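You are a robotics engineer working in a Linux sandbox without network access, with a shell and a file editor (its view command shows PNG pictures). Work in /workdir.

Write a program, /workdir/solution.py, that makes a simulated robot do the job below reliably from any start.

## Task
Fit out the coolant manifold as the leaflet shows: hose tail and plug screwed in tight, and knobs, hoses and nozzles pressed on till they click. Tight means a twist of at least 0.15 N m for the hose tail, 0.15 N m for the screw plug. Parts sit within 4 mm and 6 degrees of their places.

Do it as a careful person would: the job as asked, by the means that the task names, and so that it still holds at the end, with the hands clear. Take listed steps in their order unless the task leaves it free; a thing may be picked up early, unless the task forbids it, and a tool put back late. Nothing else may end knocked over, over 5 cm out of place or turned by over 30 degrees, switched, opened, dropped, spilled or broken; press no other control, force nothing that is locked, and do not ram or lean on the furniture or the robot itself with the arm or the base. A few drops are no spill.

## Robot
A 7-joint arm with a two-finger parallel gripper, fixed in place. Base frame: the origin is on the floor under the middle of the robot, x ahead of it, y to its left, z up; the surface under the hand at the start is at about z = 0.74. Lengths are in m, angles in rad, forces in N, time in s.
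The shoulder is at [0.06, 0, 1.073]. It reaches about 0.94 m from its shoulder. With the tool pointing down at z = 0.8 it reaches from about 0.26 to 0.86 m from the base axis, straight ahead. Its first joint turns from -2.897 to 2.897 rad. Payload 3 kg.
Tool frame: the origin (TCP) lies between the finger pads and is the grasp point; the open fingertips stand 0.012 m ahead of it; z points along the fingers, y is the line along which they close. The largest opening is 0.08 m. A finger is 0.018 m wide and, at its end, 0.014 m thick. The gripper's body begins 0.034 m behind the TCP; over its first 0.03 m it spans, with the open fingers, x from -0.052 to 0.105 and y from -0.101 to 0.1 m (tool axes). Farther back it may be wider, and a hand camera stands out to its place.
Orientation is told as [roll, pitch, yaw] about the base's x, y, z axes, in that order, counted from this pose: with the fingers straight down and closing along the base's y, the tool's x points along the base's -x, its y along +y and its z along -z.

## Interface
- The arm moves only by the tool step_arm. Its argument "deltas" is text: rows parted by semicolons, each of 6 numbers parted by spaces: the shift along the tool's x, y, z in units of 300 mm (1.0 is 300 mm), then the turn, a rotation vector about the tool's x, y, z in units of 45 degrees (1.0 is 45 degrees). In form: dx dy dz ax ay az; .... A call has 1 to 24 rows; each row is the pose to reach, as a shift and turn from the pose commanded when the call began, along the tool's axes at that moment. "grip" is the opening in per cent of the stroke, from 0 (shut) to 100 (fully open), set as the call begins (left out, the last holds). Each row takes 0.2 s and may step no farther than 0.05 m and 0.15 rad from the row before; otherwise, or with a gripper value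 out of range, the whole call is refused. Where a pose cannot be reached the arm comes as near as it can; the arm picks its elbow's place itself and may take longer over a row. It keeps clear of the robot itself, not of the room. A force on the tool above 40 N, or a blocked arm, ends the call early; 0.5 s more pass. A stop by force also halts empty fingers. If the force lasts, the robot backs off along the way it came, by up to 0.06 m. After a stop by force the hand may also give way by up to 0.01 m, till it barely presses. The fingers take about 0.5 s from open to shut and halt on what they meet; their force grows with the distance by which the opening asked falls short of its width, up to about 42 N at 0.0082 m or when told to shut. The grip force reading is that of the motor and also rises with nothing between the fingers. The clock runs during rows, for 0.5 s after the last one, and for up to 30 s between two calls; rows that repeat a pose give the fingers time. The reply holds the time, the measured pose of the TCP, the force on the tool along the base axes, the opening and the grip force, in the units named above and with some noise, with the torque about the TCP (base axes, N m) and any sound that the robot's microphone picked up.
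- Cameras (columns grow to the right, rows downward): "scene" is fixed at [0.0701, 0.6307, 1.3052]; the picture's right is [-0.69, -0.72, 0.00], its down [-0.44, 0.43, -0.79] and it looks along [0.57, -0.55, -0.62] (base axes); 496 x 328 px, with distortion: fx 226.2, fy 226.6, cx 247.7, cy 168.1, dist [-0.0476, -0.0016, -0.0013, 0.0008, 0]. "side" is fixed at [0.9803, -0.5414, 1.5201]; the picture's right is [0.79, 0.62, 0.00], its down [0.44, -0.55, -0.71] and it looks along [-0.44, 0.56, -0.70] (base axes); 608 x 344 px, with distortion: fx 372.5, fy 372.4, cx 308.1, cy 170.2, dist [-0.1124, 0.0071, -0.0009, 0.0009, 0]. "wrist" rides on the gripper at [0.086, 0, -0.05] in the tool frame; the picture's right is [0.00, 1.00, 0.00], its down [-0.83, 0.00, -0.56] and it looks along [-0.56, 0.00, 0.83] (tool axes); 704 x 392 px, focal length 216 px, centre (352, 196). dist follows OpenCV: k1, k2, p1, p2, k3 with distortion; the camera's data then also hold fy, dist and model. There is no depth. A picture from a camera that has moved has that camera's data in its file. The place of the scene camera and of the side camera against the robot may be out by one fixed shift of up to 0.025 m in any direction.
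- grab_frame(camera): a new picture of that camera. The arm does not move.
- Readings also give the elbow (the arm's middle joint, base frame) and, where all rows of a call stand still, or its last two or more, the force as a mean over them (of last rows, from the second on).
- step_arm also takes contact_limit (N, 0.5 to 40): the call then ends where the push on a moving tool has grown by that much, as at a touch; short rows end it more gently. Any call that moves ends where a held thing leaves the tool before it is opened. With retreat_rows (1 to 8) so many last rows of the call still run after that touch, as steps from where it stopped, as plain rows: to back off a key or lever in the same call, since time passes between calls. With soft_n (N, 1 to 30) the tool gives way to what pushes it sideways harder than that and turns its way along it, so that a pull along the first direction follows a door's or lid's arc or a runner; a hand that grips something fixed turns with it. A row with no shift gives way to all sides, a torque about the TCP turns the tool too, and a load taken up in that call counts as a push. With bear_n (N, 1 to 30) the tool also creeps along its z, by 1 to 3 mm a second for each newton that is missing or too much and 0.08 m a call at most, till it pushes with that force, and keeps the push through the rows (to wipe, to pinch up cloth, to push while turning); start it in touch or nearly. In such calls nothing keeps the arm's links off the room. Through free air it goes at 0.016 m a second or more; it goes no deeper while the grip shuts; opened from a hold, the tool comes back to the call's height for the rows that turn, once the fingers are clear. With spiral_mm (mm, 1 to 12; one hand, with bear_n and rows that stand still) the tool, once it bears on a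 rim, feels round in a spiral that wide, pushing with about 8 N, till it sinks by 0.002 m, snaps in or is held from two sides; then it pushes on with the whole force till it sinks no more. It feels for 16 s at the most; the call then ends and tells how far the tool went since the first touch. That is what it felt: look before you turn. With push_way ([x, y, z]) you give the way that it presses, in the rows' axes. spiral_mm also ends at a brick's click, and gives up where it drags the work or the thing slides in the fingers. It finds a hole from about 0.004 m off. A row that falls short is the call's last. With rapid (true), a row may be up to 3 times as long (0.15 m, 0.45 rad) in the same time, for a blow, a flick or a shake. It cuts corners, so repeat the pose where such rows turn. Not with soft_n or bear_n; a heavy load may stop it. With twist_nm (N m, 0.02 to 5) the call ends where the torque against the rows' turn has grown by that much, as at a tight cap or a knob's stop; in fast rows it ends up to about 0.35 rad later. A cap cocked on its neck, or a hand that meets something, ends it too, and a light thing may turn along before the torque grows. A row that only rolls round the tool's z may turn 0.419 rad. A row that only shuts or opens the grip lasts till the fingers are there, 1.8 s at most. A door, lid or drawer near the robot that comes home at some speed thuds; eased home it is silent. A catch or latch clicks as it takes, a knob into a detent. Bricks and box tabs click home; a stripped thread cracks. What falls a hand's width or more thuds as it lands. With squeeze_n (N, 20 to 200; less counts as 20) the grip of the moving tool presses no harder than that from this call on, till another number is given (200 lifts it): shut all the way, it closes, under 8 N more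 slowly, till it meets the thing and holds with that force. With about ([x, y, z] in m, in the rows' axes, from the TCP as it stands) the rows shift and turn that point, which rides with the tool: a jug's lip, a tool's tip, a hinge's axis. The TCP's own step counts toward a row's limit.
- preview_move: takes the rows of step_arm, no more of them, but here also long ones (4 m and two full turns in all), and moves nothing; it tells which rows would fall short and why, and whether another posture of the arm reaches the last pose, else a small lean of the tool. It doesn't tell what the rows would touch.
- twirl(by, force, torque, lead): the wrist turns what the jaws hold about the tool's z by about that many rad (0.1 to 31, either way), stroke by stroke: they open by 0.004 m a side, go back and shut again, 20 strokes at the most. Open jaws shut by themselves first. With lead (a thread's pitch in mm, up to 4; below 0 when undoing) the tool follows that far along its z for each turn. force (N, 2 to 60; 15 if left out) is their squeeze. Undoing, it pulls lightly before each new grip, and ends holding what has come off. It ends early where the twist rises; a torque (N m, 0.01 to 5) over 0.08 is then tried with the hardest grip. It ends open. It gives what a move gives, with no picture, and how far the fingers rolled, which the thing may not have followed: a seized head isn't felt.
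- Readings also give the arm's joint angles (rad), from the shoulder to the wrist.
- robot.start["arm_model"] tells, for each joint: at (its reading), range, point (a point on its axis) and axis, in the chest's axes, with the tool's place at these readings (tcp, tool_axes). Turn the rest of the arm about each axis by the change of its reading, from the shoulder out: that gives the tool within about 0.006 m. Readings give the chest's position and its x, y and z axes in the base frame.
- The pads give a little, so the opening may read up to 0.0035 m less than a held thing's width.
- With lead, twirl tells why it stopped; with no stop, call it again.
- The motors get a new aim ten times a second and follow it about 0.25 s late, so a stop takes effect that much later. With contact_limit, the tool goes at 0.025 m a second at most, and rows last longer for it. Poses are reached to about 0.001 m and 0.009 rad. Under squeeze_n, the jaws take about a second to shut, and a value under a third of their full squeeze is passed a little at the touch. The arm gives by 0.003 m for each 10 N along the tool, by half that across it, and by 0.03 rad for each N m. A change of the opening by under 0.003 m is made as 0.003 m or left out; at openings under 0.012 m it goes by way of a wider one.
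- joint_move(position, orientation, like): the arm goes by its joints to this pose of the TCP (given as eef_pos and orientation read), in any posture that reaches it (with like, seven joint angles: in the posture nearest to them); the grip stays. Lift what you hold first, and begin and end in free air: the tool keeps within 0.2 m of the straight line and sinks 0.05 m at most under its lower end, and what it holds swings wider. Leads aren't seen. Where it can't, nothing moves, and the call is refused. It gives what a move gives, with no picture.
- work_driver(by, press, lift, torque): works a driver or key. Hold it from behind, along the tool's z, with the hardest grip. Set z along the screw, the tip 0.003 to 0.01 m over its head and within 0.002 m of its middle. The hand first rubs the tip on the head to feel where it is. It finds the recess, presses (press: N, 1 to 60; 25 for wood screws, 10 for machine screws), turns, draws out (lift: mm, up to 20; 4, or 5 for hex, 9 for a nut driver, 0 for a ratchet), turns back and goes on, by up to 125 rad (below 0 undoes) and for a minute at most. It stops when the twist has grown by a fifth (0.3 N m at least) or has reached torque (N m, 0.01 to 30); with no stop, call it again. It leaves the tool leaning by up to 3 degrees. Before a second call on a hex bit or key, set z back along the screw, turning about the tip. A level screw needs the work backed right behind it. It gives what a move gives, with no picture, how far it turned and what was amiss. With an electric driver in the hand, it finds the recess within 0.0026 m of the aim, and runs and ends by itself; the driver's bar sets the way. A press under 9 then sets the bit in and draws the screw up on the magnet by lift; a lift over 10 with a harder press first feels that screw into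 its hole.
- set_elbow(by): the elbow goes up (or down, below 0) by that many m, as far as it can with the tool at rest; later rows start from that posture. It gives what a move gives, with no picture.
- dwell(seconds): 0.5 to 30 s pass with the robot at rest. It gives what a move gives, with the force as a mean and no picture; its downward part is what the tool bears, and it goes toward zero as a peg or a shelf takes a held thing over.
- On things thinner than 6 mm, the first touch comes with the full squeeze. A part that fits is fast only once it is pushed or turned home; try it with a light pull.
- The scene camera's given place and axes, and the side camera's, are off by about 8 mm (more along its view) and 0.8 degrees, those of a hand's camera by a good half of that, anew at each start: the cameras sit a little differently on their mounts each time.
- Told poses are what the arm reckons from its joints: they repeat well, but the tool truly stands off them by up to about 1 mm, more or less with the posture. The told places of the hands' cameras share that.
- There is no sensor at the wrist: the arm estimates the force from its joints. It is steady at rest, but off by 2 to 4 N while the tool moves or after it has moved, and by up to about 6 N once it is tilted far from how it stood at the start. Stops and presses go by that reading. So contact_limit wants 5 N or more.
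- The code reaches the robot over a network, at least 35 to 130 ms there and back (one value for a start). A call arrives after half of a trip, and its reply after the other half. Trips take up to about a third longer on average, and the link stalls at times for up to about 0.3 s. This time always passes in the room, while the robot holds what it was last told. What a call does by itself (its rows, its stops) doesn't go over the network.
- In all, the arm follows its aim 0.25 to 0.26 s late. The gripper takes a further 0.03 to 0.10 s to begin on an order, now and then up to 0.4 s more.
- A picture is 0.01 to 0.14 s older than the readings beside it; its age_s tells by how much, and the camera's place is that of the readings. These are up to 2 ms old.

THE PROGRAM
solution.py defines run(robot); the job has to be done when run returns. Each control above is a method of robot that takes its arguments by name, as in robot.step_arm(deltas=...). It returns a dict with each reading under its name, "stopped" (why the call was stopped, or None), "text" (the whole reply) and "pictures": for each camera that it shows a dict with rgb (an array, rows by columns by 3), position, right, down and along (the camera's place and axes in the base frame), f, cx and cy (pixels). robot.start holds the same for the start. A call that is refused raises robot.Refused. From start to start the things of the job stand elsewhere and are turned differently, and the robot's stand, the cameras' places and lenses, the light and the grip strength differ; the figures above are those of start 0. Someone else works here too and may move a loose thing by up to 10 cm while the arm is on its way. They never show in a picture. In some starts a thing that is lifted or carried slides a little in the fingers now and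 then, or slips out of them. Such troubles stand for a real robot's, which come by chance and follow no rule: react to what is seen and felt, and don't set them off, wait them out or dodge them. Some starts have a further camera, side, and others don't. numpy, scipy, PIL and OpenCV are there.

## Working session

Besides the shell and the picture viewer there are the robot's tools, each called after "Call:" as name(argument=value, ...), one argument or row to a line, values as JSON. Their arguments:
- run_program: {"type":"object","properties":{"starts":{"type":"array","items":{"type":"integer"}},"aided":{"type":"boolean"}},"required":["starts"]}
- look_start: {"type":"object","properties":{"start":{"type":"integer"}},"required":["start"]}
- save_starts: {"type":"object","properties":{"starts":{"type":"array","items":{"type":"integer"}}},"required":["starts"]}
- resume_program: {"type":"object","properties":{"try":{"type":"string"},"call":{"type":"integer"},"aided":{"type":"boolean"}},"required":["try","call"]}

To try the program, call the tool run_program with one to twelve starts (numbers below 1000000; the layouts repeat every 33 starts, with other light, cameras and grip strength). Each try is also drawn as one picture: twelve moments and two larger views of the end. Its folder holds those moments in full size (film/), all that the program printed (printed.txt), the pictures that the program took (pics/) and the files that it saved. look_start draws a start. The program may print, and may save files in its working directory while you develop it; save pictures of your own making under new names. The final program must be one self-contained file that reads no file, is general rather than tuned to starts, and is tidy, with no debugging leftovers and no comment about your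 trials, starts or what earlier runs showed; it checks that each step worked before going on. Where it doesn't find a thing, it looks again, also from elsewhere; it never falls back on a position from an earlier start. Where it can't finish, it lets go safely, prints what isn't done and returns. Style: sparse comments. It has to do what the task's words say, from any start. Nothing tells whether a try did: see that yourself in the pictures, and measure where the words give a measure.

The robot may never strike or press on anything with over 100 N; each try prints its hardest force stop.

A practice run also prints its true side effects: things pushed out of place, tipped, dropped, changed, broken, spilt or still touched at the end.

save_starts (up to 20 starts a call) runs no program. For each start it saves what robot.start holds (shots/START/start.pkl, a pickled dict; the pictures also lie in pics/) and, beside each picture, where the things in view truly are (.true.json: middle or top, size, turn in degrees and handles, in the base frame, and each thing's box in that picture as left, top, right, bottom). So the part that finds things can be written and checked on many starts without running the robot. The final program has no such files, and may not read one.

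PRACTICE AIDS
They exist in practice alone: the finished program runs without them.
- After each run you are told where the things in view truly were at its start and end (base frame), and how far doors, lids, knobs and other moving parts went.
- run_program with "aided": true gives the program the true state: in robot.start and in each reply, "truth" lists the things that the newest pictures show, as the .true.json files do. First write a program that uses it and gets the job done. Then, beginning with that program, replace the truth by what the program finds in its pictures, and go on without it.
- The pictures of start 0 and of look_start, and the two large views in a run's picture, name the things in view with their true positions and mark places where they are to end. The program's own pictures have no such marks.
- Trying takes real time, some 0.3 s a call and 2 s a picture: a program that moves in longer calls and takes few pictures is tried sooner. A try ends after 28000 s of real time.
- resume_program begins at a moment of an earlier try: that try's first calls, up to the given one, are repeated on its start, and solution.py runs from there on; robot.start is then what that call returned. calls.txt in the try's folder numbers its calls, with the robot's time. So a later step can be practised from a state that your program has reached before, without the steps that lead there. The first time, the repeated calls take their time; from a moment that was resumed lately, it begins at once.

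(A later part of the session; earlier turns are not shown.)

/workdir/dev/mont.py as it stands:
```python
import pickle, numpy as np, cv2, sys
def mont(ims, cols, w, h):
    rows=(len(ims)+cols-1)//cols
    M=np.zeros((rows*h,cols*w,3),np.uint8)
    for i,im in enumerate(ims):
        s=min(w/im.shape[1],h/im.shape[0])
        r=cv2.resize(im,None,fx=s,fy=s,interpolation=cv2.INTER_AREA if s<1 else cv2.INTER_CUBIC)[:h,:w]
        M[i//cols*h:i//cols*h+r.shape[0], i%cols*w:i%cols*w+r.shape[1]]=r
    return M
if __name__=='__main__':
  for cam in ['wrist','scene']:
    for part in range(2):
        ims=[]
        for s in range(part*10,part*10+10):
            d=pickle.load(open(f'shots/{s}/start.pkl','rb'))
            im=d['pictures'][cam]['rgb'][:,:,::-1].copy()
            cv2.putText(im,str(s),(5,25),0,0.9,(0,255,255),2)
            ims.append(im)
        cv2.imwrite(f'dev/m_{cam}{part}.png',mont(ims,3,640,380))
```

Call:
resume_program(
  try="006_start0",
  call=62,
  aided=true,
)

```text
start 0: the program ran to its end; ended at 482 s after 120 calls; force stops 1, the hardest at 40 N; side effects: none; picture: runs/007_start0/film.png
truly, at the start (base frame, m): hose tail middle [0.774, -0.011, 0.751], turned -126.0 degrees; screw plug middle [0.559, -0.414, 0.749], turned 88.0 degrees; tap knob middle [0.655, -0.25, 0.773], turned -91.0 degrees; tap knob middle [0.681, -0.331, 0.773], turned -89.0 degrees; tap knob middle [0.631, -0.365, 0.773], turned -90.0 degrees; short hose middle [0.705, 0.235, 0.8], turned -90.0 degrees; medium hose middle [0.705, 0.365, 0.82], turned -90.0 degrees; long hose middle [0.705, 0.3, 0.84], turned -90.0 degrees; round nozzle middle [0.66, 0.242, 0.787], turned -101.0 degrees; flat nozzle middle [0.631, 0.3, 0.789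], turned -90.0 degrees; bent nozzle middle [0.631, 0.358, 0.786], turned -90.0 degrees
truly, at the end (base frame, m): hose tail middle [0.774, -0.011, 0.751], turned -126.0 degrees; screw plug middle [0.658, -0.112, 0.775], turned 86.0 degrees; tap knob middle [0.637, -0.055, 0.79], turned -93.0 degrees; tap knob middle [0.681, -0.331, 0.773], turned -89.0 degrees; tap knob middle [0.631, -0.365, 0.773], turned -90.0 degrees; short hose middle [0.678, 0.055, 0.816], turned -90.0 degrees; medium hose middle [0.705, 0.365, 0.82], turned -90.0 degrees; long hose middle [0.705, 0.3, 0.84], turned -90.0 degrees; round nozzle middle [0.66, 0.242, 0.787], turned -101.0 degrees; flat nozzle middle [0.631, 0.3, 0.789], turned -90.0 degrees; bent nozzle middle [0.631, 0.358, 0.786], turned -90.0 degrees; leaflet middle [0.932, 0.003, 0.873], turned -86.0 degrees
d': [0.0, 0.0, -0.003, 0.0, 0.0, 0.0], 'p': [0.6582, -0.1116, 0.7861], 'o': [0.0, 0.005, -0.002], 'F': [1.87, -1.88, -6.16], 'T': [0.19, -0.18, -0.1], 'q': [-0.161, 0.628, -0.023, 1.972, 0.024, 0.546, -0.199]} None
{'cmd': [0.0, 0.0, 0.0, 0.0, 0.0, 0.0], 'p': [0.6582, -0.1116, 0.7861], 'o': [0.0, 0.005, -0.002], 'F': [-1.29, -1.38, 0.18], 'T': [0.18, -0.12, -0.1], 'q': [-0.161, 0.628, -0.023, 1.97, 0.024, 0.546, -0.199]} None
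twirl 0.3 420.8 [0.6583, -0.1114, 0.7861] [0.002, 0.003, -0.337] F [-0.9, -1.6, 0.2] T [0.19, -0.25, 0.16] gap 0.039 0.0 {'mean force': [-1.02, -1.54, 0.15], 'stops so far': '1, the hardest at 40 N', 'fingers rolled': 0.297, 'strokes': 2} ['mean force: [-1.02, -1.54, 0.15]', 'stops so far: 1, the hardest at 40 N', 'fingers rolled: 0.297', 'strokes: 2', 'stopped: the twist at the wrist rose to the torque asked for']
   truth [([0.658, -0.112, 0.775], 86.0, 0)]
twirl 0.45 431.0 [0.6585, -0.1117, 0.7854] [-0.002, -0.002, -1.834] F [-0.6, -1.2, 0.9] T [0.07, -0.16, 0.12] gap 0.039 0.1 {'mean force': [-0.68, -1.32, 1.4], 'stops so far': '1, the hardest at 40 N', 'fingers rolled': 1.501, 'strokes': 2} ['mean force: [-0.68, -1.32, 1.4]', 'stops so far: 1, the hardest at 40 N', 'fingers rolled: 1.501', 'strokes: 2']
   truth [([0.658, -0.112, 0.775], 86.0, 0)]
twirl 0.6 446.7 [0.6584, -0.1116, 0.7857] [-0.002, 0.004, -2.29] F [-1.3, -0.8, -0.4] T [0.07, -0.16, 0.0] gap 0.039 0.1 {'mean force': [-1.27, -0.92, -0.35], 'stops so far': '1, the hardest at 40 N', 'fingers rolled': 1.501, 'strokes': 2} ['mean force: [-1.27, -0.92, -0.35]', 'stops so far: 1, the hardest at 40 N', 'fingers rolled: 1.501', 'strokes: 2']
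   truth [([0.658, -0.112, 0.775], 86.0, 0)]
twirl 0.8 467.5 [0.6584, -0.1122, 0.7854] [0.002, 0.005, -1.689] F [-2.3, -0.8, -0.5] T [0.05, -0.26, 0.12] gap 0.039 0.1 {'mean force': [-2.35, -0.77, -0.47], 'stops so far': '1, the hardest at 40 N', 'fingers rolled': 1.501, 'strokes': 2} ['mean force: [-2.35, -0.77, -0.47]', 'stops so far: 1, the hardest at 40 N', 'fingers rolled: 1.501', 'strokes: 2']
   truth [([0.658, -0.112, 0.775], 86.0, 0)]
twirl 1.1 481.8 [0.6584, -0.1116, 0.7856] [0.002, 0.007, -2.145] F [-0.5, -1.5, 1.0] T [0.07, -0.02, 0.08] gap 0.039 0.1 {'mean force': [-0.67, -1.47, 0.95], 'stops so far': '1, the hardest at 40 N', 'fingers rolled': 1.501, 'strokes': 2} ['mean force: [-0.67, -1.47, 0.95]', 'stops so far: 1, the hardest at 40 N', 'fingers rolled: 1.501', 'strokes: 2']
   truth [([0.658, -0.112, 0.775], 86.0, 0)]
```

```bash
cd /workdir; grep -v ^STOP $(ls -d runs/* | tail -1)/printed.txt | grep "^probe\|^{" | cut -c1-220
```

```text
probe -0.065 0 0.0631 False [0.19, 0.0, 0.14]
probe -0.055 0 0.044 True [0.09, -0.17, 0.15]
probe -0.045 0 0.044 True [-0.01, -0.18, 0.11]
probe -0.035 0 0.0441 True [0.12, -0.23, 0.02]
probe -0.025 0 0.0365 True [0.01, -0.13, 0.07]
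probe -0.045 0.03 0.0644 False [0.18, -0.22, 0.16]
probe -0.045 -0.03 0.0598 True [0.06, -0.14, 0.06]
probe -0.04 0.06 0.0396 True [0.09, -0.1, 0.11]
probe -0.04 -0.06 0.0568 False [0.18, -0.12, 0.12]
probe -0.03 -0.09 0.0531 True [0.19, -0.22, 0.15]
probe 0.03 0 0.0567 False [0.05, 0.03, 0.15]
probe 0.04 0 0.0566 False [0.11, -0.1, 0.11]
probe 0.05 0 0.0569 False [0.08, -0.07, 0.06]
probe 0.065 0 0.0639 False [0.13, -0.2, 0.09]
probe 0.08 0 0.0538 True [0.01, 0.0, 0.19]
probe 0.095 0 0.0483 True [0.05, -0.14, 0.05]
probe 0.11 0 0.061 True [0.06, 0.11, 0.11]
probe 0.08 0.025 0.0638 False [0.04, -0.09, 0.15]
probe 0.08 0.04 0.0644 False [-0.12, -0.2, 0.11]
probe 0.08 -0.025 0.0639 False [0.11, -0.05, 0.11]
probe 0.08 -0.04 0.0644 False [0.1, -0.06, 0.1]
probe 0.045 0.04 0.0572 False [0.1, -0.07, 0.13]
probe 0.045 -0.04 0.0569 False [-0.04, -0.19, 0.08]
{'cmd': [0.0, 0.0, 0.004, 0.0, 0.0, 0.0], 'p': [0.6581, -0.1116, 0.7861], 'o': [0.0, -0.003, 0.002], 'F': [-4.85, -1.04, 8.65], 'T': [0.22, -0.04, -0.02], 'q': [-0.162, 0.628, -0.021, 1.976, 0.024, 0.534, -0.202]} None
{'cmd': [0.0, 0.0, 0.0, 0.0, 0.0, 0.0], 'p': [0.6581, -0.1116, 0.7861], 'o': [0.0, -0.003, 0.002], 'F': [-1.11, -1.4, 0.43], 'T': [0.18, -0.1, -0.02], 'q': [-0.162, 0.627, -0.021, 1.977, 0.024, 0.534, -0.202]} None
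{'cmd': [0.0015, 0.0, 0.0, 0.0, 0.0, 0.0], 'p': [0.6581, -0.1116, 0.7861], 'o': [0.0, -0.005, 0.002], 'F': [3.09, -1.54, 0.18], 'T': [0.22, -0.08, -0.04], 'q': [-0.162, 0.627, -0.021, 1.979, 0.026, 0.532, -0.202]} None
{'cmd': [-0.0015, 0.0, 0.0, 0.0, 0.0, 0.0], 'p': [0.6581, -0.1116, 0.7861], 'o': [0.0, -0.002, 0.0], 'F': [-5.1, -1.25, 1.54], 'T': [0.2, -0.12, -0.06], 'q': [-0.162, 0.628, -0.023, 1.976, 0.024, 0.538, -0.201]} None
{'cmd': [0.0, 0.0, 0.0, 0.0, 0.0, 0.0], 'p': [0.6581, -0.1116, 0.7861], 'o': [0.0, -0.003, 0.0], 'F': [-1.25, -1.52, 0.21], 'T': [0.21, -0.08, -0.06], 'q': [-0.162, 0.627, -0.023, 1.977, 0.024, 0.536, -0.202]} None
{'cmd': [0.0, 0.002, 0.0, 0.0, 0.0, 0.0], 'p': [0.6581, -0.1116, 0.7861], 'o': [-0.002, -0.003, 0.0], 'F': [-0.37, -6.76, 0.18], 'T': [0.35, -0.04, -0.02], 'q': [-0.161, 0.627, -0.023, 1.977, 0.024, 0.534, -0.199]} None
{'cmd': [0.0, -0.002, 0.0, 0.0, 0.0, 0.0], 'p': [0.6581, -0.1116, 0.7861], 'o': [0.0, -0.003, 0.0], 'F': [-1.5, 1.61, 0.43], 'T': [0.2, -0.09, -0.09], 'q': [-0.162, 0.627, -0.021, 1.976, 0.026, 0.536, -0.202]} None
{'cmd': [0.0, 0.0, 0.0, 0.0, 0.0, 0.0], 'p': [0.6581, -0.1116, 0.7861], 'o': [0.0, -0.003, 0.0], 'F': [-1.1, -0.9, 0.19], 'T': [0.16, -0.06, -0.06], 'q': [-0.162, 0.627, -0.021, 1.977, 0.024, 0.536, -0.202]} None
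{'cmd': [0.0, 0.0, 0.007, 0.0, 0.0, 0.0], 'p': [0.6581, -0.1116, 0.7861], 'o': [0.0, -0.005, 0.0], 'F': [-7.77, -0.03, 14.9], 'T': [0.23, 0.01, -0.07], 'q': [-0.162, 0.628, -0.021, 1.976, 0.026, 0.534, -0.202]} None
{'cmd': [0.002, 0.0, 0.007, 0.0, 0.0, 0.0], 'p': [0.6581, -0.1116, 0.7861], 'o': [0.0, -0.003, 0.0], 'F': [-1.94, -1.48, 12.72], 'T': [0.21, -0.13, -0.07], 'q': [-0.162, 0.628, -0.023, 1.976, 0.024, 0.534, -0.201]} None
{'cmd': [0.0, 0.0, -0.003, 0.0, 0.0, 0.0], 'p': [0.6582, -0.1116, 0.7861], 'o': [0.0, 0.005, -0.002], 'F': [1.87, -1.88, -6.16], 'T': [0.19, -0.18, -0.1], 'q': [-0.161, 0.628, -0.023, 1.972, 0.024, 0.546, -0.199]} None
{'cmd': [0.0, 0.0, 0.0, 0.0, 0.0, 0.0], 'p': [0.6582, -0.1116, 0.7861], 'o': [0.0, 0.005, -0.002], 'F': [-1.29, -1.38, 0.18], 'T': [0.18, -0.12, -0.1], 'q': [-0.161, 0.628, -0.023, 1.97, 0.024, 0.546, -0.199]} None
```

```bash
cd /workdir; ls; ls dev runs shots; cat dev/lib0.py; cat dev/vis0.py
```

```text
dev
pics
runs
shots
solution.py
start0
dev:
a.png
b.png
crop.py
lib0.py
m_scene0.png
m_scene1.png
m_wrist0.png
m_wrist1.png
man0.py
man1.py
man_005_start0.pkl
man_005_start5.pkl
mm.py
mont.py
parts1.py
prof.py
summ.py
t1.py
vis0.py

runs:
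002_start1
003_start0
004_start0
005_start0
005_start5
006_start0
007_start0

shots:
0
1
10
11
12
13
14
15
16
17
18
19
2
3
4
5
6
7
8
9
import numpy as np, pickle, cv2
from scipy.spatial.transform import Rotation as Rot
R0 = np.diag([-1., 1., -1.])
def rpy(r, p, y): return Rot.from_euler('xyz', [r, p, y]).as_matrix() @ R0
class Arm:
    def __init__(s, robot):
        s.r = robot; s.take(robot.start); s.p, s.R = s.mp.copy(), s.mR.copy(); s.log=[]
    def take(s, o):
        s.o = o; s.mp = np.array(o['eef_pos']); s.mR = rpy(*o['orientation']); return o
    def go(s, p, R=None, step=0.04, astep=0.12, hold=0, **kw):
        p = np.array(p, float); R = s.R if R is None else R
        while True:
            s.p, s.R = s.mp.copy(), s.mR.copy()
            d = s.R.T @ (p - s.p); w = Rot.from_matrix(s.R.T @ R).as_rotvec()
            n = max(1, int(np.ceil(max(np.linalg.norm(d) / step, np.linalg.norm(w) / astep))))
            m = min(n, 24 - hold)
            rows = [np.r_[d * i / n / .3, w * i / n / (np.pi / 4)] for i in range(1, m + 1)]
            rows += [rows[-1]] * hold
            o = s.take(s.r.step_arm(deltas='; '.join(' '.join('%.6f' % v for v in r) for r in rows), **kw))
            if o['stopped']:
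                print('STOP', o['stopped']); s.p, s.R = s.mp.copy(), s.mR.copy(); return o
            s.p = s.p + s.R @ d * m / n; s.R = s.R @ Rot.from_rotvec(w * m / n).as_matrix()
            if m == n:
                if np.linalg.norm(s.mp-p)>0.002: print('SHORT', p, s.mp, o['text'][:300])
                s.p, s.R = p, R
                return o
    def shot(s, name, cam='wrist'):
        o = s.r.grab_frame(camera=cam)
        pickle.dump({'pic': o['pictures'][cam], 'p': s.mp, 'R': s.mR, 'truth': o.get('truth')}, open(name + '.pkl', 'wb'))
        cv2.imwrite(name + '.png', o['pictures'][cam]['rgb'][:, :, ::-1])
        return o
def say(tag, o):
    t = [l for l in o['text'].split('\n') if l.split(':')[0] not in ('time_s','eef_pos','orientation','ft_force','ft_torque','finger_gap','grip_force','joint angles','elbow','chest position','chest axes',"joints allow a turn about the tool's z of")]
    extra = {k: v for k, v in o.items() if k not in ('stopped','text','time_s','eef_pos','orientation','ft_force','ft_torque','finger_gap','grip_force','joint angles','elbow','chest position','chest axes',"joints allow a turn about the tool's z of",'truth','pictures')}
    print(tag, o['time_s'], o['eef_pos'], o['orientation'], 'F', o['ft_force'], 'T', o['ft_torque'], 'gap', o['finger_gap'], o['grip_force'], extra or '', t or '')
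    return o
def still(a, n, **kw):
    return a.take(a.r.step_arm(deltas='; '.join(['0 0 0 0 0 0'] * n), **kw))
def tr(a, name):
    o = a.r.grab_frame(camera='wrist')
    print('   truth', [(t['centre'], t['yaw'], t['tilt']) for t in o['truth'] if t['name'] == name])
import numpy as np, cv2, pickle
from scipy.spatial.transform import Rotation as Rot
def rv(w): return Rot.from_rotvec(w).as_matrix()
def rz(a): return rv([0,0,a])
class View:
    def __init__(s, f):
        d=pickle.load(open(f,'rb')); p=d['pic']; s.d=d; s.name=f
        s.img=p['rgb'].astype(np.float32); s.C0=np.array(p['position']); M=np.array([p['right'],p['down'],p['along']])
        u,_,vt=np.linalg.svd(M); s.M0=u@vt; s.f=p['f']; s.c=np.array([p['cx'],p['cy']]); s.set(np.zeros(9))
    def set(s,h):
        s.C=s.C0+s.M0.T@h[:3]; s.M=rv(h[3:6])@s.M0; s.ff=s.f*(1+h[6]); s.cc=s.c+h[7:9]*1000
    def proj(s,P):
        q=(P-s.C)@s.M.T
        return q[...,:2]/np.maximum(q[...,2:],1e-3)*s.ff+s.cc
    def ray(s,uv):
        d=np.r_[(np.array(uv)-s.cc)/s.ff,1]@s.M; return d/np.linalg.norm(d)
    def onz(s,uv,z):
        d=s.ray(uv); return s.C+d*(z-s.C[2])/d[2]
def lathe(prof,n=40,at=(0,0),ph=0):
    a=np.arange(n)*2*np.pi/n+ph
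    return np.concatenate([np.c_[at[0]+r*np.cos(a),at[1]+r*np.sin(a),np.full(n,z)] for r,z in prof])
def outline(pieces,v,use=None,step=1.5):
    hs=[];out=[]
    for V in pieces:
        uv=v.proj(V); i=cv2.convexHull(uv.astype(np.float32),returnPoints=False)[:,0]; j=np.roll(i,-1)
        e=uv[j]-uv[i]; L=np.hypot(*e.T)+1e-9; n=np.c_[e[:,1],-e[:,0]]/L[:,None]
        if ((uv[i]-uv[i].mean(0))*n).sum()<0: n=-n
        ok=L>0.02
        hs.append((uv,i,j,L,n,n[ok],(uv[i]*n).sum(1)[ok], ((V-v.C)@v.M[2]).min()>0.02))
    off=np.cumsum([0]+[len(V) for V in pieces])
    for k,(uv,i,j,L,n,_,_,good) in enumerate(hs):
        if (use is not None and k not in use) or not good: continue
        cum=np.r_[0,np.cumsum(L)]; s=np.arange(step/2,cum[-1],step); e=np.searchsorted(cum,s)-1; t=(s-cum[e])/L[e]
        p=uv[i[e]]*(1-t[:,None])+uv[j[e]]*t[:,None]; keep=(p>6).all(1)&(p<np.array(v.img.shape[1::-1])-7).all(1)
        q=p+n[e]*1.5
        for m,h in enumerate(hs):
            if m!=k and h[7]: keep&=((p@h[5].T-h[6]).max(1)>-0.01)&((q@h[5].T-h[6]).max(1)>0.7)
        out.append(np.c_[i[e]+off[k],j[e]+off[k],t,n[e],p][keep])
    return np.concatenate(out) if out else np.zeros((0,7))
def measure(v,p,n,reach,cls=None):
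    s=np.arange(-reach-3,reach+3.01,.5); tg=np.c_[-n[:,1],n[:,0]]
    def samp(im):
        return sum(cv2.remap(im,(p[:,None]+s[None,:,None]*n[:,None]+k*tg[:,None]).astype(np.float32),None,cv2.INTER_LINEAR,borderMode=cv2.BORDER_REPLICATE) for k in (-.6,0,.6))/3
    P=samp(v.img); g=P[:,2:]-P[:,:-2]; sm=s[1:-1]
    mag=np.linalg.norm(P[:,4:]-P[:,:-4],axis=2)[:,4:-4]
    if cls is not None:
        c=samp(cls); mag=np.sqrt(mag)*np.clip(c[:,2:-10]-c[:,10:-2],0,None)*10
    k=mag.argmax(1); N=np.arange(len(p)); str_=mag[N,k]; k=k+5
    d=P[N,k+1+3]-P[N,k+1-3]; d/=np.linalg.norm(d,axis=1,keepdims=True)+1e-6
    gp=np.clip((g*d[:,None]).sum(2),0,None)**2; x=sm[k]
    for _ in range(4):
        w=gp*np.exp(-.5*((sm[None]-x[:,None])/1.3)**2); x=(w*sm).sum(1)/(w.sum(1)+1e-9)
    return x,str_
def classes(img):
    im=cv2.GaussianBlur(img,(0,0),.6); R,G,B=im[...,0],im[...,1],im[...,2]
    sg=lambda x:np.clip(x,0,1).astype(np.float32)
    warm=sg(((R-B)/(R+12)-.25)/.3)
    return dict(orange=sg(((R-G)/(R+12)-.15)/.25),red=sg(((R-G)/(R+12)-.2)/.3),brass=warm*sg(1-((R-G)/(R+12)-.25)/.15),warm=warm,blue=sg(((B-G)/(B+12)-.2)/.2),black=sg(1-((G-R)/(G+3)-.08)/.12)*sg((110-G)/40))
def fit(build,x,free,views,reaches,sig=None,verbose=True):
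    """build(x)->list of (pieces,use,cls); x dict of params incl. 'h'"""
    keys=[(k,i) for k in free for i in (range(len(x[k])) if not isinstance(free[k],list) else free[k])]
    x={k:np.array(v,float) for k,v in x.items()}; x0={k:v.copy() for k,v in x.items()}
    for v in views:
        if not hasattr(v,'cls'): v.cls=classes(v.img)
    for reach in reaches:
        obs=[]; G=build(x)
        for v in views:
            v.set(x['h'])
            for gi,(pieces,use,cls) in enumerate(G):
                o=outline(pieces,v,use)
                if len(o)==0: continue
                d,st=measure(v,o[:,5:7],o[:,3:5],reach,v.cls[cls] if cls else None); ok=st>15
                obs.append((v,gi,o[ok],(o[ok,5:7]*o[ok,3:5]).sum(1)+d[ok]))
        def res(x):
            G=[np.concatenate(g[0]) for g in build(x)]; r=[]
            for v in views: v.set(x['h'])
            for v,gi,o,t in obs:
                P=G[gi][o[:,0].astype(int)]*(1-o[:,2:3])+G[gi][o[:,1].astype(int)]*o[:,2:3]
                r.append((v.proj(P)*o[:,3:5]).sum(1)-t+x.get('grow',[0])[0]*1000)
            return np.concatenate(r)
        r=res(x); J=[]
        for k,i in keys:
            x[k][i]+=1e-6; J.append((res(x)-r)/1e-6); x[k][i]-=1e-6
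        J=np.array(J).T; dx=np.zeros(len(keys)); sc=max(.35,reach*.25)
        pr=np.array([1/(sig or {}).get(k,.01)**2 for k,i in keys]); e0=np.array([x[k][i]-x0[k][i] for k,i in keys])
        for _ in range(6):
            rr=r+J@dx; w=1/(1+(rr/sc)**2)**2; H=J.T@(J*w[:,None])+np.diag(pr)*4; dx=-np.linalg.solve(H,J.T@(w*r)+4*pr*e0)
        for (k,i),d in zip(keys,dx): x[k][i]+=d
        rr=res(x)
    if verbose:
        print('n',len(rr),'med',np.median(abs(rr)).round(3),'in',(abs(rr)<1).mean().round(2))
        for k in free: print(' ',k,np.round(x[k]*1000,2).tolist())
    return x
def draw(build,x,v,sc=4,pad=12):
    v.set(x['h']); pts=[outline(p,v,u,1.) for p,u,c in build(x)]; pts=np.concatenate(pts)[:,5:7]
    if len(pts)==0: return np.zeros((10,10,3),np.uint8)
    lo=np.maximum(pts.min(0).astype(int)-pad,0); hi=pts.max(0).astype(int)+pad
    im=cv2.resize(np.clip(v.img*1.3,0,255)[lo[1]:hi[1],lo[0]:hi[0],::-1].astype(np.uint8),None,fx=sc,fy=sc,interpolation=cv2.INTER_CUBIC)
    for p in pts:
        q=((p-lo+.5)*sc-.5).round().astype(int)
        if 0<=q[1]<im.shape[0] and 0<=q[0]<im.shape[1]: im[q[1],q[0]]=(255,255,0) 
    return im[::-1,::-1]
def sheet(ims,out,W=1800):
    rows=[];cur=[];w=0
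    for im in ims:
        if w+im.shape[1]>W and cur: rows.append(cur);cur=[];w=0
        cur.append(im); w+=im.shape[1]+4
    rows.append(cur); W=max(sum(i.shape[1]+4 for i in r) for r in rows)
    M=np.zeros((sum(max(i.shape[0] for i in r)+4 for r in rows),W,3),np.uint8); y=0
    for r in rows:
        x=0
        for i in r: M[y:y+i.shape[0],x:x+i.shape[1]]=i; x+=i.shape[1]+4
        y+=max(i.shape[0] for i in r)+4
    cv2.imwrite(out,M)
```

```bash
cd /workdir; cat dev/man1.py; cat dev/parts1.py; cat dev/mm.py; cat shots/0/pics/000_wrist.true.json | head -150
```

```text
import sys; sys.path.insert(0,'/workdir/dev')
from vis0 import *
np.set_printoptions(suppress=True,linewidth=200)
def load(run,idx):
    V=[View(f'/workdir/runs/{run}/w{i:02d}.pkl') for i in idx]
    off=np.mean([v.C0-v.d['p']-v.d['R']@[.086,0,-.05] for v in V],0)
    for v in V: v.C0=v.C0-off
    return V
def build(x):
    px,py,pz,yaw=x['pose']; T=lambda V:V@rz(yaw).T+[px,py,pz]
    row,pitch=x['grid']; hr,hh,br,bz,bt=x['ball']; sr,sh,tr,th,ch=x['stem']
    P=[]
    for k in (-1,0,1):
        at=(row,k*pitch); P.append(T(lathe([(hr,0),(hr,hh)],6,at)))
        P.append(T(lathe([(br*np.cos(a),bz+br*np.sin(a)) for a in np.linspace(-.5,np.arcsin(min((bt-bz)/br,.99)),8)],32,at)))
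    for k in (-1,0,1):
        at=(-row,k*pitch); P.append(T(lathe([(sr,0),(sr,sh)],6,at))); P.append(T(lathe([(tr,sh),(tr,th-ch),(tr-ch,th)],24,at)))
    G=[(P,range(6),'orange'),(P,range(6,12),'brass')]
    if 'hole' in x:
        ax,ay,ar,bx,by,br2,hz=x['hole']
        G.append(([T(lathe([(ar,hz)],32,(ax,ay))),T(lathe([(br2,hz)],32,(bx,by)))]+P,range(2),None))
        a,b,c,xo,yo=x['top']; q=np.array([[sx*(a-u*c)+xo,sy*(b-(1-u)*c)+yo,0] for sx in(-1,1) for sy in (-1,1) for u in (0,1)])
        G.append(([T(q)]+P,range(1),None))
    return G
if __name__=='__main__':
  for run in ['005_start0','005_start5']:
    V=load(run,range(18))
    x=dict(h=np.zeros(9),pose=[.657,0,.772,0],grid=[.0205,.055],ball=[.014,.008,.008,.014,.020],stem=[.0105,.007,.004,.017,.001],grow=[0])
    x=fit(build,x,dict(h=[0,1,2,3,4,5],pose=1),V,[12,10,8,6,4])
    x=fit(build,x,dict(h=[0,1,2,3,4,5],pose=1,grid=1,ball=1,stem=1),V,[4,3,2,2,2,2],sig=dict(stem=.002))
    x['hole']=[0,.112,.008,0,-.112,.0065,-.001]; x['top']=[.038,.135,.004,0,0]
    x=fit(build,x,dict(hole=1,top=1),V,[3,2,2],verbose=False)
    x=fit(build,x,dict(h=[0,1,2,3,4,5],pose=1,grid=1,ball=1,stem=1,hole=1,top=1),V,[2,2,2],sig=dict(stem=.002))
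    y=fit(build,x,dict(h=1,pose=1,grid=1,ball=1,stem=1,hole=1,top=1,grow=1),V,[2,2,2],sig=dict(stem=.002))
    pickle.dump(x,open(f'/workdir/dev/man_{run}.pkl','wb'))
    if 0: sheet([draw(build,x,V[i],3) for i in (1,15)],'/workdir/dev/a.png')
import sys; sys.path.insert(0,'/workdir/dev')
from prof import *
def hose(x,n):
    r0,z0,r1,z1=x['hb']; b=x['bead']; br,bz,bt=x['hball']; L=.032+n*.02
    P=[lathe([(r0,0),(r0,z0),(r1,z1)],32)]
    for k in range(n+0):
        P.append(lathe([(b[i],.02*(k+1)+z) for i,z in enumerate([-.001,.002,.005,.008,.011,.015,.019])],32))
    P.append(lathe([(br*np.cos(a),L+bz+br*np.sin(a)) for a in np.linspace(-.7,np.arcsin(min((bt-bz)/br,.99)),8)],32))
    return P
def rnd(x):
    a=x['rnd']; return [lathe([(a[0],0),(a[0],a[1]),(a[2],a[3])],32)]
def flat(x):
    a=x['flat']; return [lathe([(a[0],0),(a[0],a[1]),(a[2],a[3])],32), np.array([[sx*t,sy*w,z] for sx in(-1,1) for sy in(-1,1) for t,w,z in[(a[4],a[5],.014),(a[6],a[7],a[8])]])]
def bent(x):
    a=x['bent']; P=[lathe([(a[0],0),(a[0],a[1]),(a[2],a[3])],32)]; r,zc,Rb,l1,l2,r2=a[4:]
    t=np.arange(20)*np.pi/10
    def ring(ang,ext,r):
        c=np.array([0,-Rb+Rb*np.cos(ang),zc-Rb+Rb*np.sin(ang)]); d=np.array([0,-np.sin(ang),np.cos(ang)]); u=np.array([0,np.cos(ang),np.sin(ang)])
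        return c+d*ext+r*(np.cos(t)[:,None]*u+np.sin(t)[:,None]*[1,0,0])
    R=[ring(0,a[3]-.003-zc+Rb,r)]+[ring(g,0,r) for g in np.linspace(0,np.pi/2,5)]
    P+=[np.r_[R[i],R[i+1]] for i in range(5)]+[np.r_[R[-1],ring(np.pi/2,l1-Rb,r),ring(np.pi/2,l2-Rb,r2)]]
    return P
def knob(x):
    a=x['knob']; return [lathe([(a[0],0),(a[0],a[1])],32),lathe([(a[2],a[3]),(a[2],a[1])],32)]
def plug(x):
    a=x['plug']; return [lathe([(a[0],a[1]),(a[0],a[2])],32),lathe([(a[3],0),(a[4],.002),(a[4],a[1])],32)]
def tail(x):
    a=x['tail']; return [lathe([(a[0],a[1]),(a[0],a[2])],6),lathe([(a[3],0),(a[4],.002),(a[4],a[1])],32),lathe([(a[5],a[2]),(a[6],a[7]-.006),(a[8],a[7])],32)]
def put(P,p,R=np.eye(3)): return [V@R.T+p for V in P]
def b_tray(x):
    z=x['z'][0]
    B=sum([put(hose(x,n),[*x[k],z]) for k,n in (('s',2),('m',4),('l',6))],[])
    O=put(rnd(x),[*x['r'],z])+put(flat(x),[*x['f'][:2],z],rz(x['f'][2]))+put(bent(x),[*x['b'][:2],z],rz(x['b'][2]))
    return [(B+O,range(len(B)),'blue'),(O+B,range(len(O)),'orange')]
X=dict(hb=[.012,.012,.009,.018],bead=[.0088,.0108,.0118,.012,.0116,.0103,.0085],hball=[.0084,-.0055,.001],rnd=[.012,.012,.004,.045],flat=[.012,.012,.005,.024,.003,.008,.003,.022,.05],bent=[.012,.012,.007,.022,.007,.036,.009,.017,.027,.0045],knob=[.014,.018,.015,.011],plug=[.013,.006,.018,.005,.006],tail=[.0144,.006,.018,.007,.008,.006,.006,.046,.005])
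if __name__=='__main__':
  for run in ['005_start0','005_start5']:
    h=pickle.load(open(f'/workdir/dev/man_{run}.pkl','rb'))['h']; s0=run[-1]=='0'
    V=[getv(run,i) for i in range(18,32)]
    x=dict(X,h=h,z=[.764],s=[.705,.235],m=[.705,.365],l=[.705,.3],r=[.66,.242] if s0 else [.65,.234],f=[.631,.3,0],b=[.631,.365,0])
    pos=dict(z=1,s=1,m=1,l=1,r=1,f=1,b=1)
    x=fit(b_tray,x,pos,V,[5,3,2],verbose=False)
    x=fit(b_tray,x,dict(pos,hb=1,bead=1,hball=1,rnd=1,flat=1,bent=1),V,[3,2,2,2],sig={k:.001 for k in X})
    if s0: ims=[draw(b_tray,x,V[i],3) for i in (1,9)]
    def b_knob(x): return [(sum([put(knob(x),[*x['k'][2*i:2*i+2],x['z'][0]]) for i in range(3)],[]),None,'red')]
    V=[getv(run,i) for i in (32,33,34,38)]
    x=dict(X,h=h,z=[.764],k=[.655,-.25,.681,-.331,.631,-.365] if s0 else [.692,-.262,.689,-.339,.631,-.365])
    x=fit(b_knob,x,dict(z=1,k=1),V,[5,3,2],verbose=False); x=fit(b_knob,x,dict(z=1,k=1,knob=1),V,[2,2,2],sig={k:.001 for k in X})
    if s0: ims+=[draw(b_knob,x,V[1],3)]
    def b_plug(x): return [(put(plug(x),x['p'],np.eye(3) if s0 else np.diag([1,-1,-1])),None,'black')]
    V=[getv(run,i) for i in (35,36,37,33,34)]
    x=dict(X,h=h,p=[.559,-.414,.74] if s0 else [.546,-.361,.758])
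    x=fit(b_plug,x,dict(p=1),V,[5,3,2],verbose=False); x=fit(b_plug,x,dict(p=1,plug=1),V,[2,2,2],sig={k:.001 for k in X})
    ims+=[draw(b_plug,x,V[0],4)]
    V=[getv(run,i) for i in (40,42,44,39,41,43)]
    best=None
    def b_tail(x):
        R=rz(x['a'][0])@rv([0,x['a'][1],0])@rz(x['a'][2]); return [(put(tail(x),x['p']-R[:,2]*.023,R),None,'warm')]
    x=dict(X,h=h,p=[.774,-.011,.751] if s0 else [.726,-.068,.751],a=[np.radians(-126+270 if s0 else 130+270),np.radians(102),np.pi/6])
    x=fit(b_tail,x,dict(p=1,a=1),V,[10,7,5,3,2],sig=dict(a=.3)); x=fit(b_tail,x,dict(p=1,a=1,tail=1),V,[2,2,2],sig=dict({k:.001 for k in X},a=.3))
    ims+=[draw(b_tail,x,V[i],4) for i in (0,1)]
  sheet(ims,'/workdir/dev/a.png')
import sys, cv2, numpy as np
sys.path.insert(0,'/workdir/dev')
from mont import mont
# usage: mm.py out cols scale rot files...
out, cols, sc, rot = sys.argv[1], int(sys.argv[2]), float(sys.argv[3]), int(sys.argv[4])
ims=[]
for f in sys.argv[5:]:
    im=cv2.imread(f)
    if rot: im=im[::-1,::-1].copy()
    cv2.putText(im,f.split('/')[-1][:-4],(5,15),0,0.5,(0,255,255),1)
    ims.append(im)
cv2.imwrite(out,mont(ims,cols,int(ims[0].shape[1]*sc),int(ims[0].shape[0]*sc)))
{"time_s": 0.0, "things": [{"name": "hose tail", "centre": [0.774, -0.011, 0.751], "size": [0.029, 0.025, 0.046], "yaw": -126.0, "tilt": 102, "foot_top_z": [0.734, 0.768], "box": [356, 245, 374, 264]}, {"name": "screw plug", "centre": [0.559, -0.414, 0.749], "size": [0.026, 0.026, 0.018], "yaw": 88.0, "tilt": 0, "foot_top_z": [0.74, 0.758], "box": [116, 158, 140, 175]}, {"name": "tap knob", "centre": [0.655, -0.25, 0.773], "size": [0.03, 0.03, 0.018], "yaw": -91.0, "tilt": 0, "foot_top_z": [0.764, 0.782], "box": [227, 210, 247, 228]}, {"name": "tap knob", "centre": [0.681, -0.331, 0.773], "size": [0.03, 0.03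, 0.018], "yaw": -89.0, "tilt": 0, "foot_top_z": [0.764, 0.782], "box": [188, 221, 209, 238]}, {"name": "tap knob", "centre": [0.631, -0.365, 0.773], "size": [0.03, 0.03, 0.018], "yaw": -90.0, "tilt": 0, "foot_top_z": [0.764, 0.782], "box": [156, 199, 181, 218]}, {"name": "short hose", "centre": [0.705, 0.235, 0.8], "size": [0.024, 0.024, 0.072], "yaw": -90.0, "tilt": 0, "foot_top_z": [0.764, 0.836], "box": [484, 233, 517, 270]}, {"name": "medium hose", "centre": [0.705, 0.365, 0.82], "size": [0.024, 0.024, 0.112], "yaw": -90.0, "tilt": 0, "foot_top_z": [0.764, 0.876], "box": [550, 233, 617, 291]}, {"name": "long hose", "centre": [0.705, 0.3, 0.84], "size": [0.024, 0.024, 0.152], "yaw": -90.0, "tilt": 0, "foot_top_z": [0.764, 0.916], "box": [517, 233, 599, 317]}, {"name": "round nozzle", "centre": [0.66, 0.242, 0.787], "size": [0.024, 0.024, 0.045], "yaw": -101.0, "tilt": 0, "foot_top_z": [0.764, 0.809], "box": [496, 215, 521, 239]}, {"name": "flat nozzle", "centre": [0.631, 0.3, 0.789], "size": [0.044, 0.024, 0.05], "yaw": -90.0, "tilt": 0, "foot_top_z": [0.764, 0.814], "box": [535, 202, 579, 228]}, {"name": "bent nozzle", "centre": [0.631, 0.358, 0.786], "size": [0.038, 0.024, 0.044], "yaw": -90.0, "tilt": 0, "foot_top_z": [0.764, 0.808], "box": [571, 202, 601, 225]}]}
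```

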